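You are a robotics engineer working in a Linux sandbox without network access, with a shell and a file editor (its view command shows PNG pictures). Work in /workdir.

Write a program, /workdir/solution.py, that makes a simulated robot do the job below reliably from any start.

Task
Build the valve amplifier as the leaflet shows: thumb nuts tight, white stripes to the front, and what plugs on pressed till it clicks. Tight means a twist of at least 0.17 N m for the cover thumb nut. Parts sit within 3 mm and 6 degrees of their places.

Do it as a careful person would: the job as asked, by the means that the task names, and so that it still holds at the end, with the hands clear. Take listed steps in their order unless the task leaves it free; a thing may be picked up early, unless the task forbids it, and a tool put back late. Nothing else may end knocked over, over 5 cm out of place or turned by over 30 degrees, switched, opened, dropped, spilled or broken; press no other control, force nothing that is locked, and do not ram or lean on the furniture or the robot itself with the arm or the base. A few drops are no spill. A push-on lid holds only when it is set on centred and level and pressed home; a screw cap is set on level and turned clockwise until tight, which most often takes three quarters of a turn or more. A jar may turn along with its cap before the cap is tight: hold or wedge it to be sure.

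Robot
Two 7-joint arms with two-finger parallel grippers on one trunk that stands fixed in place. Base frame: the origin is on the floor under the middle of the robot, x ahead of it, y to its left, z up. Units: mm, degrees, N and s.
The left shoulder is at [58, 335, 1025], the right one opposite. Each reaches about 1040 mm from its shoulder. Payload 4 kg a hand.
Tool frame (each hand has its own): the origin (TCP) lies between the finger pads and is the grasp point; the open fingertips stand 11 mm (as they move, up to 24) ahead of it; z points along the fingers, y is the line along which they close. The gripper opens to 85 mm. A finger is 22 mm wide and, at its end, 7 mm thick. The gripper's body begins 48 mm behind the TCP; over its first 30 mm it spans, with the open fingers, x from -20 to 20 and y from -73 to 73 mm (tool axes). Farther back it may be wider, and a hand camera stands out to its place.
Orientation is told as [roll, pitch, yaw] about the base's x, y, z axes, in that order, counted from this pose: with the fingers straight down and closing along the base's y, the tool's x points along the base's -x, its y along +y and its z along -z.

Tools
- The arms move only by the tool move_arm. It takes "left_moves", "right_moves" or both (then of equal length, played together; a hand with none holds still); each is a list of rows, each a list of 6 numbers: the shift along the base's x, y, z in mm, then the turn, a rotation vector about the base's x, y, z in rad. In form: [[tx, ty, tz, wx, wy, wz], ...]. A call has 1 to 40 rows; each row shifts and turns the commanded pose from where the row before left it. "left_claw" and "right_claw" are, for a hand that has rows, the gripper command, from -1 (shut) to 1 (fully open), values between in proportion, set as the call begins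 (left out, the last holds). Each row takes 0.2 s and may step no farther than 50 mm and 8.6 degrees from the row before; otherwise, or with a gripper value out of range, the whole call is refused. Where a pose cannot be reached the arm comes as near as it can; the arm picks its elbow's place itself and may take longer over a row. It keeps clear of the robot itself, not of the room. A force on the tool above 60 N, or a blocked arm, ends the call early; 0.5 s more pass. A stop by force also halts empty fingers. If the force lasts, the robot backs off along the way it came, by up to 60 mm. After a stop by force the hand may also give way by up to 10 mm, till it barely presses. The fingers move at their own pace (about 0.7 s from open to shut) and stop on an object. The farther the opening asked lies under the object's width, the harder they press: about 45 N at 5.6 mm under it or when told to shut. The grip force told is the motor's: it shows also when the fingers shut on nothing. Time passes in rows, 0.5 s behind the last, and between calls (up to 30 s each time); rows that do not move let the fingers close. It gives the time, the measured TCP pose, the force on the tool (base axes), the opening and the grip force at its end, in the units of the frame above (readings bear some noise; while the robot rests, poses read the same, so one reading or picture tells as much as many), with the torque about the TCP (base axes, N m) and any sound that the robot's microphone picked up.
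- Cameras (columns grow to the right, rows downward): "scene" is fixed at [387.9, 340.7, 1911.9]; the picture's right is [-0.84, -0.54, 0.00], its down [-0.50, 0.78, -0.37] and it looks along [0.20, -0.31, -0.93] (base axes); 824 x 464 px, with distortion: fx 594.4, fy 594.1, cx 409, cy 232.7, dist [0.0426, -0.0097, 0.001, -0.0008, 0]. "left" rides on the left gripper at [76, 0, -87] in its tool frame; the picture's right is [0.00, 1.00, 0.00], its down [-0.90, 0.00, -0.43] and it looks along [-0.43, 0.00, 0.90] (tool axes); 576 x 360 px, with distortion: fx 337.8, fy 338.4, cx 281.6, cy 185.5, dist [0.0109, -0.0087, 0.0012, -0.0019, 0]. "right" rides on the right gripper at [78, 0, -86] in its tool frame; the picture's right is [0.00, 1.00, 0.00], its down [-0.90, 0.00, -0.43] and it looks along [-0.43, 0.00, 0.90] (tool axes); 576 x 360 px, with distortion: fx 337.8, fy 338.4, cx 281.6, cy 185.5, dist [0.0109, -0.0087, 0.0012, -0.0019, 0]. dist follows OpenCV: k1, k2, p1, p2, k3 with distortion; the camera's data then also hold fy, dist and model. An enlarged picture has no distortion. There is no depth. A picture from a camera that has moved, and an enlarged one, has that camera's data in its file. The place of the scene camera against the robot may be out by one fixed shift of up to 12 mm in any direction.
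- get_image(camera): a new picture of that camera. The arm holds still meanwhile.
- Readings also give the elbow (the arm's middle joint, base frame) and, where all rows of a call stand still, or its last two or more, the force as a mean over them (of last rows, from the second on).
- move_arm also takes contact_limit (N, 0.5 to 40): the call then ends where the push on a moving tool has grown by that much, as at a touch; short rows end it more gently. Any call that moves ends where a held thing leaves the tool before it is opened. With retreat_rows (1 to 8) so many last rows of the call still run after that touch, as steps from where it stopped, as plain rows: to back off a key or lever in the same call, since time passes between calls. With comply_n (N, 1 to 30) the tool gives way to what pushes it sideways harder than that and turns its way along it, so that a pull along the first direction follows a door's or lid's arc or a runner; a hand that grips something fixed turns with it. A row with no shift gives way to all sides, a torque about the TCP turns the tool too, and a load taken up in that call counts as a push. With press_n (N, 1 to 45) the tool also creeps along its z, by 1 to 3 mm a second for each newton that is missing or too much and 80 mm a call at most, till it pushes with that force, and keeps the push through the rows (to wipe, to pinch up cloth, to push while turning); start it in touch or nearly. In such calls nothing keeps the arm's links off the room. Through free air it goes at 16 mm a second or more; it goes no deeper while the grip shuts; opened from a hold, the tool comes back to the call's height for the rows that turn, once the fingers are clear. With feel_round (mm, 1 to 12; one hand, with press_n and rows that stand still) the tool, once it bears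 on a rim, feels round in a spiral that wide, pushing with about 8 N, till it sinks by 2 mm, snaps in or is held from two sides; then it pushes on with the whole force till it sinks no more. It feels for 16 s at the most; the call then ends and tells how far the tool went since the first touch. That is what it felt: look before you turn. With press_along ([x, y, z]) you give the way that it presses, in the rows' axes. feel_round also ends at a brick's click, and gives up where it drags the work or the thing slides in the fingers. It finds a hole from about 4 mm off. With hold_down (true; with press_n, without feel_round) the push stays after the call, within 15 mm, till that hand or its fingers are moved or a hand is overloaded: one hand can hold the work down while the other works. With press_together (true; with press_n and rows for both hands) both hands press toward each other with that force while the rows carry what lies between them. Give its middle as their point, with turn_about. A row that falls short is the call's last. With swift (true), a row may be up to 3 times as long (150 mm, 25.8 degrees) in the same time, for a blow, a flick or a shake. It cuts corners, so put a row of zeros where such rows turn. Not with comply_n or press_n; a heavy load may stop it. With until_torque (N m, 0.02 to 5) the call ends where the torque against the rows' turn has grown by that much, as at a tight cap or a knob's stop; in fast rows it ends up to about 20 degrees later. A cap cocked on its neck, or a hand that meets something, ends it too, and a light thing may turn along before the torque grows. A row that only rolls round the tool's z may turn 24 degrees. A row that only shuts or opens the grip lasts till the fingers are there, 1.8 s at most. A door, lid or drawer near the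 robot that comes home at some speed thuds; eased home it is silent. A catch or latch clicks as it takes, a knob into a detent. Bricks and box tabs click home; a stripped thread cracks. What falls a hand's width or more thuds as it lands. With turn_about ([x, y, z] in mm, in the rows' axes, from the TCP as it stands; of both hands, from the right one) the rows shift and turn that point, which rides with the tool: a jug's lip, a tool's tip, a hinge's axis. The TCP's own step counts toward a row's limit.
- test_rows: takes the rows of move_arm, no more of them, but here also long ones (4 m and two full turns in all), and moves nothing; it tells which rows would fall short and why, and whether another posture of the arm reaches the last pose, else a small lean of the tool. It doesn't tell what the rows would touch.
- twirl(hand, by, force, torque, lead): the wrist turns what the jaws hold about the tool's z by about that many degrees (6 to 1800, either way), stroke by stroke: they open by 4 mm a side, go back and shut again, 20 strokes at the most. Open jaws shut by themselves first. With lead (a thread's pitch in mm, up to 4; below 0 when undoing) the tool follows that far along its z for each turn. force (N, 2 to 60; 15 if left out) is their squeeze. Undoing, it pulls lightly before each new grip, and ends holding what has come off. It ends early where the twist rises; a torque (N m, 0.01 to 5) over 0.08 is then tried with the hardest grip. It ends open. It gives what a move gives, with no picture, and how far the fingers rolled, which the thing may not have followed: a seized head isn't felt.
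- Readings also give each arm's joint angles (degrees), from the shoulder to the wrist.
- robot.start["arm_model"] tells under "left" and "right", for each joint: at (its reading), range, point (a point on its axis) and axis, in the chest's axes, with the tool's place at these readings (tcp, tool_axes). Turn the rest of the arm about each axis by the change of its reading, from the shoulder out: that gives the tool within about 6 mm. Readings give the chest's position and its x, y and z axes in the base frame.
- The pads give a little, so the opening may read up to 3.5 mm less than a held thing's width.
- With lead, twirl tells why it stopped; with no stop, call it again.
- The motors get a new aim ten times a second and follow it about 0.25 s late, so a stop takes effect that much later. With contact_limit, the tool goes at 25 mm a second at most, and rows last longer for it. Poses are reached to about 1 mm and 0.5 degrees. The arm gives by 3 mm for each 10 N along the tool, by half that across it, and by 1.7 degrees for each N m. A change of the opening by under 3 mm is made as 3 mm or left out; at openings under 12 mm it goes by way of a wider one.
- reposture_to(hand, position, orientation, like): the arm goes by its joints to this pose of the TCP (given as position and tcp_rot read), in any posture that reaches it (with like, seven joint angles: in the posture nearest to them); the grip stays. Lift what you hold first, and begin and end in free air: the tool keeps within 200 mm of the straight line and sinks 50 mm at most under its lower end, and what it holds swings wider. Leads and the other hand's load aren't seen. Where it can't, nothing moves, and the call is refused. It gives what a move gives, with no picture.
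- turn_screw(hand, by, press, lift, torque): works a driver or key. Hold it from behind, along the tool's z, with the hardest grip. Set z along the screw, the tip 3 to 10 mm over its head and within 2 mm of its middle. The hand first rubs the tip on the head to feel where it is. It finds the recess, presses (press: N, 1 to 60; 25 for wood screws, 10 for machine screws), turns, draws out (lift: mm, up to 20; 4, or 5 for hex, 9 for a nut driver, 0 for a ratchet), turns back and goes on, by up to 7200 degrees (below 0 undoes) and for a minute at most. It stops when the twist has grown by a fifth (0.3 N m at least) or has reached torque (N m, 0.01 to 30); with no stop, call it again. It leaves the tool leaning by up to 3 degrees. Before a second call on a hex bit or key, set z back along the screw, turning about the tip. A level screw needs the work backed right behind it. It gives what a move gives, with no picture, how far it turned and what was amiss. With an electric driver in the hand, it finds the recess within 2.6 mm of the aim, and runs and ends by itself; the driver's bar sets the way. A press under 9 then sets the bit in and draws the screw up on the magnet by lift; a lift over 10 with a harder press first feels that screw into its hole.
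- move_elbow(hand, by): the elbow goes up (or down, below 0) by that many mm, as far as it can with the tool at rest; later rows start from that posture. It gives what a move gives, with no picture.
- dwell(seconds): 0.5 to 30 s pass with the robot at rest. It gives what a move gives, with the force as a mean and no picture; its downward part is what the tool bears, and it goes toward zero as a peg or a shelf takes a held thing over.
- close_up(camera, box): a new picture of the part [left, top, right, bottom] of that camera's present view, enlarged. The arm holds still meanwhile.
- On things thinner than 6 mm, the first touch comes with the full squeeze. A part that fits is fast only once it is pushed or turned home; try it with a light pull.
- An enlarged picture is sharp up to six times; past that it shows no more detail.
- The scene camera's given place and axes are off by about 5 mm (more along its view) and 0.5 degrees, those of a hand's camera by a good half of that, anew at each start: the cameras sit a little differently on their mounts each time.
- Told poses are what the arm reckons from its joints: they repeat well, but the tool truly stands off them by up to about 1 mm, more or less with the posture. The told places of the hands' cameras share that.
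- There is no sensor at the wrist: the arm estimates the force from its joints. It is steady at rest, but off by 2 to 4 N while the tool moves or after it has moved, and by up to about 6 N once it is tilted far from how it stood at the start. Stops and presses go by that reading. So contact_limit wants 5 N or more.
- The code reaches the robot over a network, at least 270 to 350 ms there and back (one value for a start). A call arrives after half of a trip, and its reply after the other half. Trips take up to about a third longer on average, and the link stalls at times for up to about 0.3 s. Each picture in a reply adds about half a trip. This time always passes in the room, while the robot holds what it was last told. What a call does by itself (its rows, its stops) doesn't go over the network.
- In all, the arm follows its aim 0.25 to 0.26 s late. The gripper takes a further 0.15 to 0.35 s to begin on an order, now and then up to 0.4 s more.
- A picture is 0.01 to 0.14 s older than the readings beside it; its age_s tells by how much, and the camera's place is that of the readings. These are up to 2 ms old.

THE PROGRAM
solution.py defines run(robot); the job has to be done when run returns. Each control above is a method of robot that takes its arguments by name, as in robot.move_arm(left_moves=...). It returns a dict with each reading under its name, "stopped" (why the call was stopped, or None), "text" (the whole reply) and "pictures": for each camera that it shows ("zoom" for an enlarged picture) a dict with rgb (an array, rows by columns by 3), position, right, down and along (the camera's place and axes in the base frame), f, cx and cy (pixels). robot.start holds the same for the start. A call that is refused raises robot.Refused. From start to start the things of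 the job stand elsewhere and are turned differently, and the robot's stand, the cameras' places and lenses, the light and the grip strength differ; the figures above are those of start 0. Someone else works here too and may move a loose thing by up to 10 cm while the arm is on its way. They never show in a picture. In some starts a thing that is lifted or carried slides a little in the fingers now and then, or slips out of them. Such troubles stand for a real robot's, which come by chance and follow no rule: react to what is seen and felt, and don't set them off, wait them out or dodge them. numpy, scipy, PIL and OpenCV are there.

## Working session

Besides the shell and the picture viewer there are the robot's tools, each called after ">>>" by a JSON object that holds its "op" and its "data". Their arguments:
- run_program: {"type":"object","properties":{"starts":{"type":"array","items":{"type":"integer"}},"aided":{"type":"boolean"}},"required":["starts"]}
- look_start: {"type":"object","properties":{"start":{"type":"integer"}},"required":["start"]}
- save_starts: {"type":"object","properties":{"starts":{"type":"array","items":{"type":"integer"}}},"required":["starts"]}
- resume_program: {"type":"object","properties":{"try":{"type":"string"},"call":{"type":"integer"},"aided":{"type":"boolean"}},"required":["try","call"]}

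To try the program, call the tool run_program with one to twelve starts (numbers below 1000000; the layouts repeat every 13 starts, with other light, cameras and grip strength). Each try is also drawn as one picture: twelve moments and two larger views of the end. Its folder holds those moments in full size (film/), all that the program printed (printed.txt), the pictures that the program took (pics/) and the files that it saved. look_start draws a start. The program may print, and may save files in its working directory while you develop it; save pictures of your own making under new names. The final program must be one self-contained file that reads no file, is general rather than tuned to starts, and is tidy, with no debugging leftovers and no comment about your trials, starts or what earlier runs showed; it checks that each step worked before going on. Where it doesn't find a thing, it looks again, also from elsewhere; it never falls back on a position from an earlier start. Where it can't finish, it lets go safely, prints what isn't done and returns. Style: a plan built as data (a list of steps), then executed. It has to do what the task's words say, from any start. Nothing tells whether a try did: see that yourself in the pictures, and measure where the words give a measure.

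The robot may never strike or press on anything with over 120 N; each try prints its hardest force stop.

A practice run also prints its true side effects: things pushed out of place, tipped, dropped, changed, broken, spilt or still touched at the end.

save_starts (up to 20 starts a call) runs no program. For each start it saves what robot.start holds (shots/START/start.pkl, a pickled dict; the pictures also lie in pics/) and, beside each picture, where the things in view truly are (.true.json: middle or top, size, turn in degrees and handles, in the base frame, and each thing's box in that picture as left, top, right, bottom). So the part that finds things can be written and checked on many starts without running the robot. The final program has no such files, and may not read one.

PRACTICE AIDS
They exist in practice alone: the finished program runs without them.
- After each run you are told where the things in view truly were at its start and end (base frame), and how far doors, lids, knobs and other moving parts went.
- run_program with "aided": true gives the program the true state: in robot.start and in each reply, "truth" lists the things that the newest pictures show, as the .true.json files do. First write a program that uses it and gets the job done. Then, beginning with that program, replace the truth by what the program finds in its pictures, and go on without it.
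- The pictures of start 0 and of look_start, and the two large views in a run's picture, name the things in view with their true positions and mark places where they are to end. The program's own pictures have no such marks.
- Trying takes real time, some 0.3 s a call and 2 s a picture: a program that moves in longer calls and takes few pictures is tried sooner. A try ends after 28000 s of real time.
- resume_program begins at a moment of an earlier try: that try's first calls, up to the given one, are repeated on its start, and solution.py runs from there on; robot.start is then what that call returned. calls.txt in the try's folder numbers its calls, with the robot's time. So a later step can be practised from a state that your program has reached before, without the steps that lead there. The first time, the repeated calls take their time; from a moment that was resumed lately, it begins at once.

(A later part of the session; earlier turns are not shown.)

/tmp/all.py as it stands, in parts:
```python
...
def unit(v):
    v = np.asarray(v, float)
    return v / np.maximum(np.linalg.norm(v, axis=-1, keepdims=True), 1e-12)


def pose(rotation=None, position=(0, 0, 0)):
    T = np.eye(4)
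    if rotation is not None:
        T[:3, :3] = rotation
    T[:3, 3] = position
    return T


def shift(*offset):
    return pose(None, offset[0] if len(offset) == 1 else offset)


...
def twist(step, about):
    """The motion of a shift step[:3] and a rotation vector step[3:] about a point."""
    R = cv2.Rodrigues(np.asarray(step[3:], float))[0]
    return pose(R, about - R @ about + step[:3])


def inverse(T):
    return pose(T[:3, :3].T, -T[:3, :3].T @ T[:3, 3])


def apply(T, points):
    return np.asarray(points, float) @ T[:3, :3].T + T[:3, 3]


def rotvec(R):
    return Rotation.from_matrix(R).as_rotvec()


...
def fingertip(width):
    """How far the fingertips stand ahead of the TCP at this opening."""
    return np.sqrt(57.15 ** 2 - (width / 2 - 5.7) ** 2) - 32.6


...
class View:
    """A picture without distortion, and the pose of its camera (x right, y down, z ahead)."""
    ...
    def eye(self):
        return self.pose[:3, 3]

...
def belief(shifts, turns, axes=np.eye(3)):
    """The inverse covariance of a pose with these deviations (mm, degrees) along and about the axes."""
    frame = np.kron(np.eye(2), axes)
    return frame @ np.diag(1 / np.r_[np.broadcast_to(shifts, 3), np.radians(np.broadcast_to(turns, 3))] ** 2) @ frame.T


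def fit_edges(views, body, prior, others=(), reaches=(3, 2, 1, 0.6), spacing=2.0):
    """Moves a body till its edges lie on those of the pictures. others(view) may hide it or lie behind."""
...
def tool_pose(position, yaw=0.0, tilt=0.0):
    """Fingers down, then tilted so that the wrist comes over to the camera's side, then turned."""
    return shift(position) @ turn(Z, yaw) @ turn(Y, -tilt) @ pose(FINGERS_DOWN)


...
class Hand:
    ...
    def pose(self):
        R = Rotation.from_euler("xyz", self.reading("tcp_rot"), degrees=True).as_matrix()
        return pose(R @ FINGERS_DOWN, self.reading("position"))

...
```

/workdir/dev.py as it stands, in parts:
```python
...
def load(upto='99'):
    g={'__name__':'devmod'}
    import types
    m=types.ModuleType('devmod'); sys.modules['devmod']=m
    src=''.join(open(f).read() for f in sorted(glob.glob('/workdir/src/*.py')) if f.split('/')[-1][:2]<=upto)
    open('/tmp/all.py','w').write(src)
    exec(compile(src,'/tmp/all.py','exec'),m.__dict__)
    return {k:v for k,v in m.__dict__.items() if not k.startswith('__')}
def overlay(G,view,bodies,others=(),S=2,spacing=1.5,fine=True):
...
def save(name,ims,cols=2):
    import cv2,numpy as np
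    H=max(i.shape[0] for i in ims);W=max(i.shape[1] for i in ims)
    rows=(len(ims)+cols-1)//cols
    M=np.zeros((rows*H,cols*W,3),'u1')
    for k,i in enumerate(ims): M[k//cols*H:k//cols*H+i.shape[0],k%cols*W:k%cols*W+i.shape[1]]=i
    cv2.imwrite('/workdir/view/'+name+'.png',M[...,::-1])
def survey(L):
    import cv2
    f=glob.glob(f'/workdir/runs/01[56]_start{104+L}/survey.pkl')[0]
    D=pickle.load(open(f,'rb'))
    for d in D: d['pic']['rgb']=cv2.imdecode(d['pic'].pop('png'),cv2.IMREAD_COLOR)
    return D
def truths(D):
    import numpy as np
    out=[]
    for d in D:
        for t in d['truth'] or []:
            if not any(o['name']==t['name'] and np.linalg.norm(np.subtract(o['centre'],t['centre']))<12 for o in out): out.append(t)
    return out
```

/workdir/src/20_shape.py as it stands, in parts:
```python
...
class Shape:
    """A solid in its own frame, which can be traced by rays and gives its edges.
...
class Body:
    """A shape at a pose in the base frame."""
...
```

View /workdir/view/a.png

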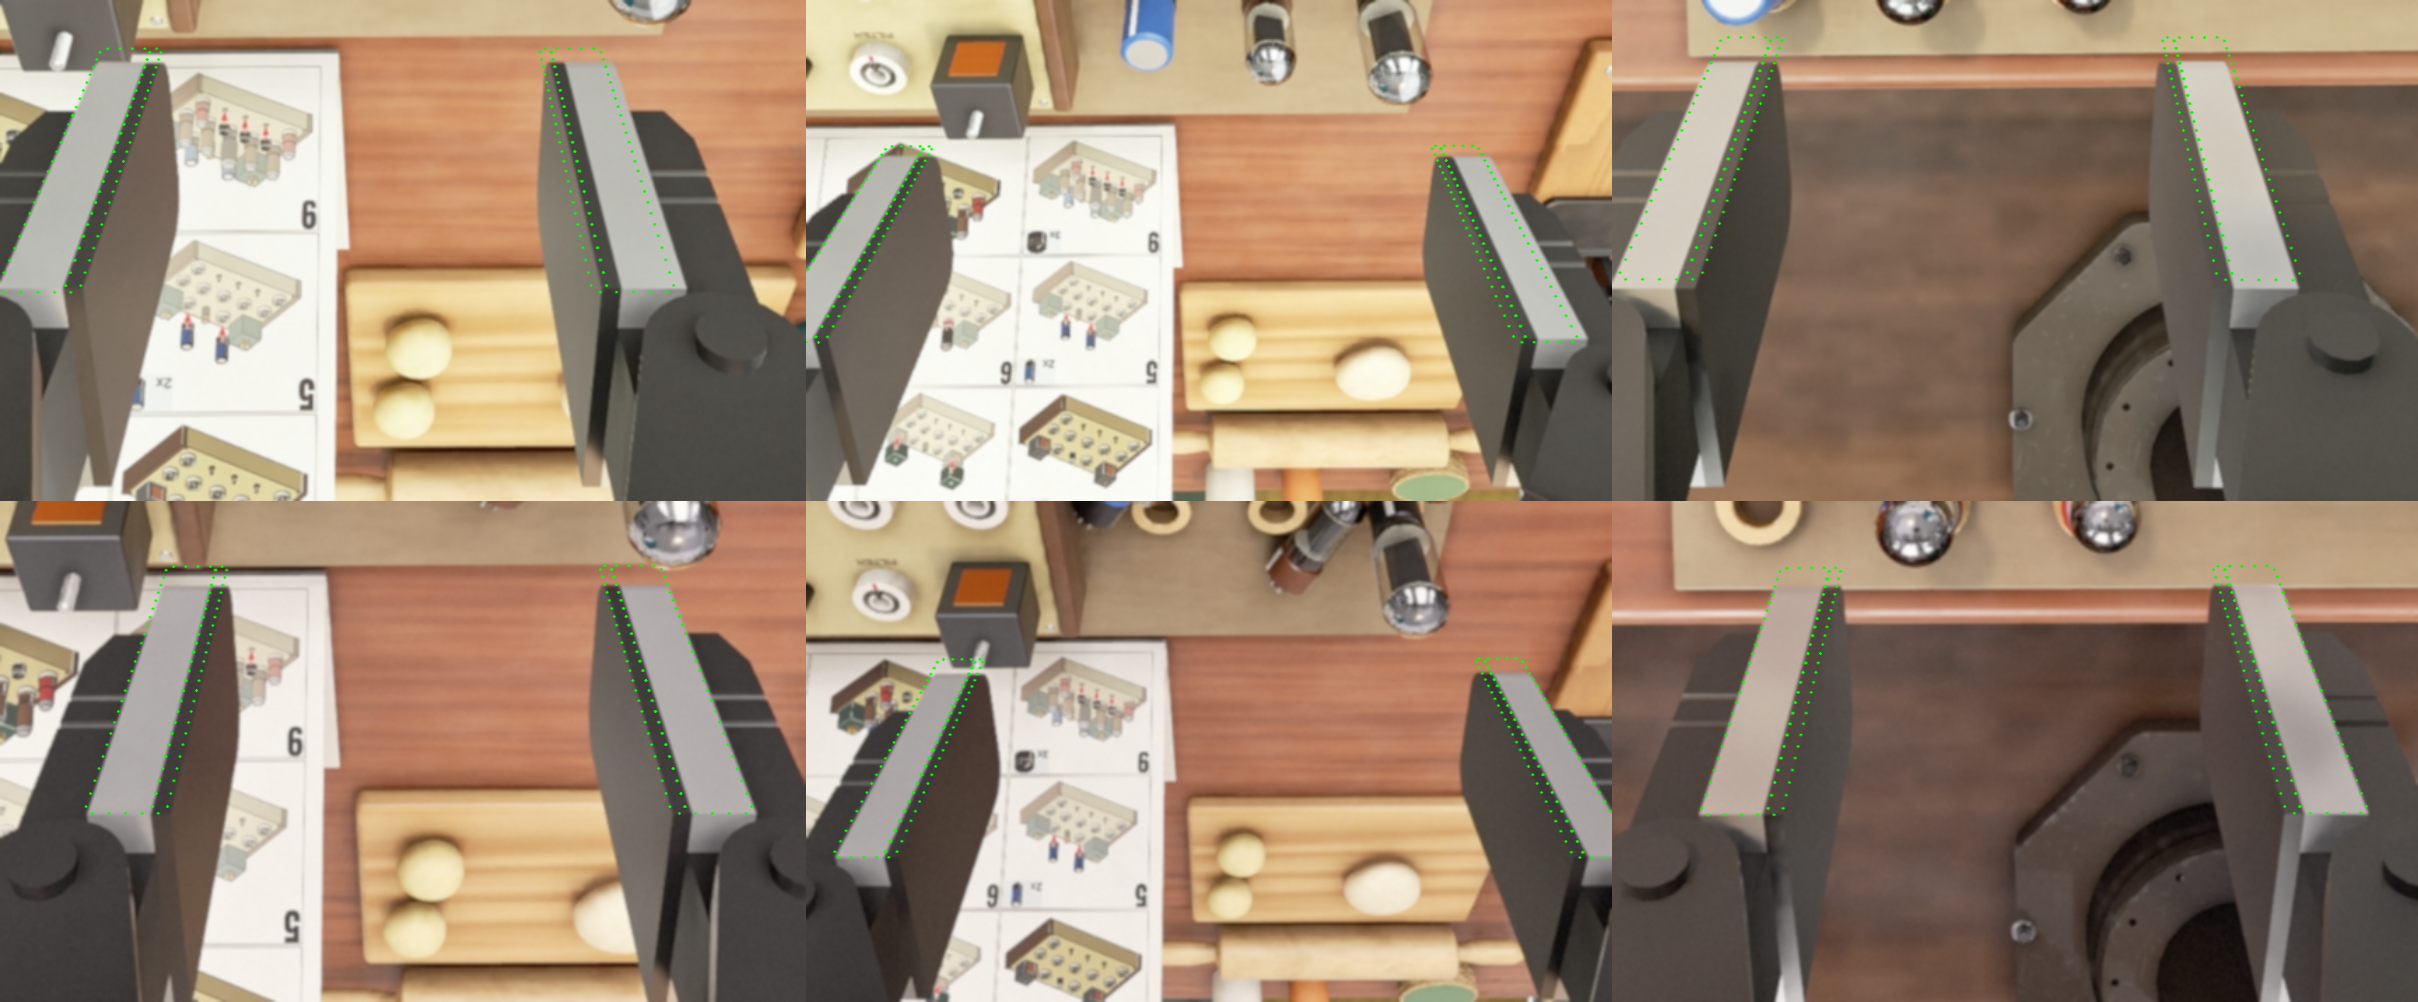

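```bash
cd /workdir; cat > t11.py <<'E'
from ba import *
np.set_printoptions(precision=2,suppress=True,linewidth=200)
for L in (1,6):
    D=survey(L)
    for d in [d for d in D if d['cam']=='left']:
        m=inverse(d['pose'])@View(d['pic']).told
        if d is D[0]: m0=m
        print(d['tag'],m[:3,3],np.degrees(rotvec(m[:3,:3]@m0[:3,:3].T)),d['pose'][:3,3],d['pic']['position'],d['pic'].get('age_s'))
E
python3 t11.py
```

```text
A [ 76.71   0.16 -87.  ] [0. 0. 0.] [ 502.7  228.8 1127.6] [ 403.8  229.  1188.2] 0.102
A [ 76.71   0.16 -87.  ] [-0.01  0.   -0.  ] [ 502.7  228.8 1127.6] [ 403.8  229.  1188.2] 0.098
finger [ 76.71   0.16 -87.  ] [-0.01  0.   -0.  ] [ 502.7  228.8 1127.6] [ 403.8  229.  1188.2] 0.093
finger [ 76.71   0.16 -87.  ] [-0.01  0.    0.  ] [ 502.7  228.8 1127.6] [ 403.8  229.  1188.2] 0.117
B [ 75.58  -0.6  -86.68] [ 0.22 -0.18  0.03] [ 590.1  231.1 1195.6] [ 629.6  231.8 1303.6] 0.101
B [ 75.58  -0.4  -86.67] [ 0.21 -0.17  0.07] [ 590.1  231.1 1195.6] [ 629.6  231.6 1303.6] 0.116
finger [ 75.61  -0.4  -86.77] [ 0.21 -0.17  0.07] [ 590.1  231.1 1195.6] [ 629.6  231.6 1303.7] 0.121
chassis [ 75.7   -0.16 -87.08] [ 0.13 -0.23 -0.02] [588.2  12.1 967.1] [ 620.4   12.4 1077.9] 0.12
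chassis [ 76.61  -0.67 -86.85] [ 0.17 -0.11 -0.04] [680.2  66.3 971.4] [ 679.3  168.  1026.8] 0.106
chassis [ 77.72   0.57 -86.92] [0.1  0.   0.11] [668.1  25.5 983.7] [ 579.6   67.1 1047.2] 0.111
A [ 76.17   0.38 -86.92] [0. 0. 0.] [ 499.2  230.2 1105.5] [ 400.   230.6 1164.8] 0.04
A [ 76.2    0.48 -86.82] [-0.  0. -0.] [ 499.2  230.2 1105.5] [ 400.   230.7 1164.7] 0.026
finger [ 76.2    0.38 -86.82] [-0.  0.  0.] [ 499.2  230.2 1105.5] [ 400.   230.6 1164.7] 0.034
finger [ 76.2    0.38 -86.82] [-0.  0.  0.] [ 499.2  230.2 1105.5] [ 400.   230.6 1164.7] 0.038
B [ 76.4   -0.1  -86.81] [-0.16  0.01  0.06] [ 601.3  230.  1151.6] [ 643.4  230.7 1259.3] 0.046
B [ 76.34  -0.1  -86.93] [-0.17  0.03  0.09] [ 601.3  230.  1151.6] [ 643.3  230.7 1259.4] 0.042
finger [ 76.34   0.   -86.93] [-0.17  0.02  0.1 ] [ 601.3  230.  1151.6] [ 643.3  230.6 1259.4] 0.027
chassis [ 77.12  -1.36 -87.33] [-0.18 -0.06 -0.09] [587.9   9.5 965.1] [ 620.7   10.9 1076.9] 0.017
chassis [ 77.02   0.65 -87.5 ] [-0.05 -0.08 -0.03] [677.   66.3 968.6] [ 677.5  168.7 1024.3] 0.047
chassis [ 76.07   0.23 -87.54] [ 0.1  -0.12 -0.01] [663.   25.1 980.8] [ 575.6   65.4 1045.5] 0.018
part [ 76.6    0.78 -86.87] [-0.03 -0.01  0.02] [734.9 298.8 967.9] [ 655.1  336.7 1042.8] 0.026
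part [ 76.29   0.41 -87.17] [-0.03  0.   -0.05] [686.6 177.5 967.2] [ 607.   214.9 1042.6] 0.048
part [ 76.27   0.77 -86.97] [-0.04 -0.02 -0.04] [597.3 342.5 968.3] [ 517.9  380.2 1043.5] 0.046
```

```bash
cd /workdir; cat > t11.py <<'E'
from ba import *
import json
np.set_printoptions(precision=2,suppress=True,linewidth=200)
ec,er=[],[]
for L in (1,2,3,4,5,7,8,9,10,11,12):
    D=survey(L); tr=truths(D); C=np.array([t['centre'] for t in tr if 'chassis' in t['name']][0])-[0,0,5]
    for n,s in (('left',1),('right',-1)):
        ds=[d for d in D if d['cam']==n]
        ms=[inverse(d['pose'])@View(d['pic']).told for d in ds]
        m=pose(Rotation.from_matrix([x[:3,:3] for x in ms]).mean().as_matrix(),np.mean([x[:3,3] for x in ms],0))
        def vant(target,span,yaw,tilt):
            T=tool_pose((0,0,0),yaw,tilt); return shift(target-apply(T@m,span*unit([0,-.19,1])))@T
        goals=[vant(np.array([665,s*230,761]),500,0,17),vant(np.array([692,s*230,761]),545,180,-21),vant(C+[-30,s*30,0],270,180,-25),vant(C+[-20,s*40,0],260,-s*90,20),vant(C+[0,s*30,0],270,-s*25,15)]
        got=[ds[1],ds[5]]+[d for d in ds if d['tag']=='chassis']
        if len(got)!=5: continue
        a=np.array([(View(d['pic']).told@inverse(m))[:3,3]-g[:3,3] for d,g in zip(got,goals)]); b=np.array([d['pose'][:3,3]-g[:3,3] for d,g in zip(got,goals)])
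        r=np.array([np.degrees(rotvec((View(d['pic']).told@inverse(m))[:3,:3]@g[:3,:3].T)) for d,g in zip(got,goals)])
        if L<3: print(L,n,m[:3,3],m[:3,2]);print(np.c_[a,b,r])
        ec.append(a.std(0,ddof=1)); er.append(b.std(0,ddof=1))
print(np.mean(ec,0),np.mean(er,0))
E
python3 t11.py
```

```text
1 left [ 76.36  -0.11 -86.9 ] [-0.43  0.    0.9 ]
[[ 1.6  -0.85  1.85  2.05 -1.31  2.    0.29 -0.01 -0.09]
 [-2.82  1.74  0.94 -2.01  1.21  1.38 -0.07  0.09 -0.38]
 [-2.03  2.27  1.45 -1.07  2.21  1.47 -0.17  0.35 -0.34]
 [-0.49 -0.07  2.11  0.09 -0.26  2.2  -0.03 -0.39 -0.09]
 [ 1.05  0.64  1.88  2.09 -0.47  2.36  0.33 -0.28 -0.18]]
1 right [ 76.62  -0.15 -86.52] [-0.43  0.    0.9 ]
[[ 0.51 -1.08  0.27  0.39 -1.2   0.11  0.12  0.23  0.08]
 [-0.16  1.99 -0.32 -0.62  1.97 -0.29 -0.03  0.01 -0.02]
 [ 0.59  0.79  0.17  0.68  0.66 -0.37  0.2   0.06  0.03]
 [ 1.    0.56  0.15  0.76  0.28 -0.42  0.09  0.21  0.07]
 [-0.95  0.38  0.13 -1.29  0.36  0.25  0.15  0.12  0.05]]
2 left [ 76.41   0.13 -86.9 ] [-0.43  0.    0.9 ]
[[-0.55  0.07 -0.8  -1.06 -0.4  -0.67  0.08  0.16 -0.05]
 [ 0.87  2.5  -1.23  0.44  1.59 -1.34 -0.06 -0.12 -0.15]
 [ 0.17  1.69 -1.27  0.13  0.88 -1.83 -0.32  0.01 -0.01]
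 [-1.36  1.86 -1.81 -1.48  1.67 -1.83 -0.08 -0.3   0.15]
 [ 1.01  2.69 -1.79  0.8   2.1  -2.18  0.03 -0.31 -0.08]]
2 right [ 76.36  -0.2  -87.11] [-0.43 -0.    0.9 ]
[[-0.03  0.37 -0.39 -0.4   0.2  -0.41 -0.    0.12 -0.01]
 [ 2.8   0.48  1.42  2.32  1.    1.63 -0.01 -0.03  0.17]
 [ 1.59  0.03  0.8   1.35  0.4   0.53  0.07 -0.02  0.02]
 [ 1.3   0.71 -0.2   0.8   1.24 -0.4   0.02 -0.22  0.01]
 [-1.1  -0.21  0.6  -1.88  0.84  0.16 -0.18 -0.16 -0.15]]
[1.15 0.75 0.49] [1.13 0.73 0.57]
```

```bash
cd /workdir; cat > t10.py <<'E'
from ba import *
np.set_printoptions(precision=2,suppress=True,linewidth=200)
M=pickle.load(open('data/mounts.pkl','rb'))
def pads(width,a=1.3,b=6.4,c=37.5,d=3.6,X=11):
    half,tip=width/2,fingertip(width)
    side=[((-X,half,tip-c),(X,half+a,tip-d),'rubber','rubber'),((-X,half+a,tip-c),(X,half+b,tip-d),'pad','pad'),((-7.5,half+b,tip-45),(7.5,half+13,tip-12),'rubber','rubber')]
    return Shape([],side+[((l[0],-h[1],l[2]),(h[0],-l[1],h[2]),m,n) for l,h,m,n in side])
def strip(width,a=1.3,b=6.4,c=37.5,d=3.6,X=11):
    half,tip=width/2,fingertip(width)
    return Shape(boxes=[((X-1,-200,-200),(X-.05,200,200),'rubber','rubber')],marks=[((X-.05,y,tip-c),(X,y+b-a,tip-d),'pad') for y in (half+a,-half-b)])
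R={0:[],1:[],2:[]}; ims=[]
for L in range(13):
    D=survey(L)
    for n in ('left','right'):
        ds=[d for d in D if d['cam']==n]; ms=[inverse(d['pose'])@View(d['pic']).told for d in ds]
        m=pose(Rotation.from_matrix([x[:3,:3] for x in ms]).mean().as_matrix(),np.mean([x[:3,3] for x in ms],0))
        for k,d in enumerate([d for d in ds if d['tag']=='finger']):
            v=View(d['pic']); v.pose=m
            S=strip(d['width'])
            f=fit_edges([v],Body(S,np.eye(4)),belief(4,.001),reaches=(4,3,2,1,.5,.5),spacing=1)
            true=inverse(f.pose)@m; ba_=m@twist(M[L][0][n],np.zeros(3))
            P=np.array([0,0,30.]); e=apply(true,apply(inverse(ba_),P))-P
            R[k].append(np.r_[e,f.support])
            if L in(0,3) and k!=1: ims.append(overlay(G,v,[Body(S,f.pose)],S=1))
for k in R: a=np.array(R[k]); print(k,np.median(a,0),a.std(0),a[:,3].min())
print(np.c_[R[0],R[2]][::2])
save('a',ims,4)
E
python3 t10.py
```

```text
0 [-0.71 -0.08  1.84  0.9 ] [2.37 0.86 1.74 0.15] 0.38743175738088337
1 [-0.34 -0.08  1.24  0.87] [1.77 1.06 2.07 0.1 ] 0.5909827278596311
2 [-0.81 -0.08  1.83  0.98] [0.31 0.31 1.65 0.06] 0.7094166198800651
[[-0.55 -0.11  1.11  0.93 -0.54 -0.1  -6.45  0.71]
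 [ 8.07 -3.27 -2.61  0.41 -0.84 -0.06  1.36  1.  ]
 [-0.89 -0.17  2.18  0.9  -0.87 -0.15  2.13  0.97]
 [ 8.03  2.53 -2.86  0.39 -0.84 -0.62  2.23  1.  ]
 [-0.49 -0.13 -3.2   0.71 -0.47 -0.17  0.89  1.  ]
 [-0.1  -0.43  1.65  0.97 -0.1  -0.43  1.64  0.93]
 [-0.3   0.03  0.7   0.91 -0.3   0.02  0.68  0.95]
 [-0.91  0.09  1.09  0.84 -0.89  0.07  1.09  0.96]
 [-1.51  0.24  1.92  0.91 -1.51  0.22  1.98  0.98]
 [-0.95 -0.24 -2.71  0.71 -0.88 -0.25  1.61  0.99]
 [-0.82  0.26  1.51  0.89 -0.8   0.26  1.56  1.  ]
 [-0.84  0.19  1.55  0.82 -0.82  0.18  1.56  1.  ]
 [-0.67 -0.03  1.77  0.84 -0.66 -0.01  1.85  1.  ]]
```

```bash
cd /workdir; cat > t12.py <<'E'
from ba import *
M=pickle.load(open('data/mounts.pkl','rb'))
ims=[]
for L in (0,1,2,3,4,5):
    D=survey(L)
    ds=[d for d in D if d['tag'] in 'AB']
    ims+= [ds[i]['pic']['rgb'] for i in (0,2,4,7)]
save('a',ims,4)
ims=[]
for L in (7,8,9,10,11,12):
    D=survey(L)
    ds=[d for d in D if d['tag'] in 'AB']
    ims+= [ds[i]['pic']['rgb'] for i in (0,2,4,7)]
save('b',ims,4)
E
python3 t12.py
```

```text
(no output)
```

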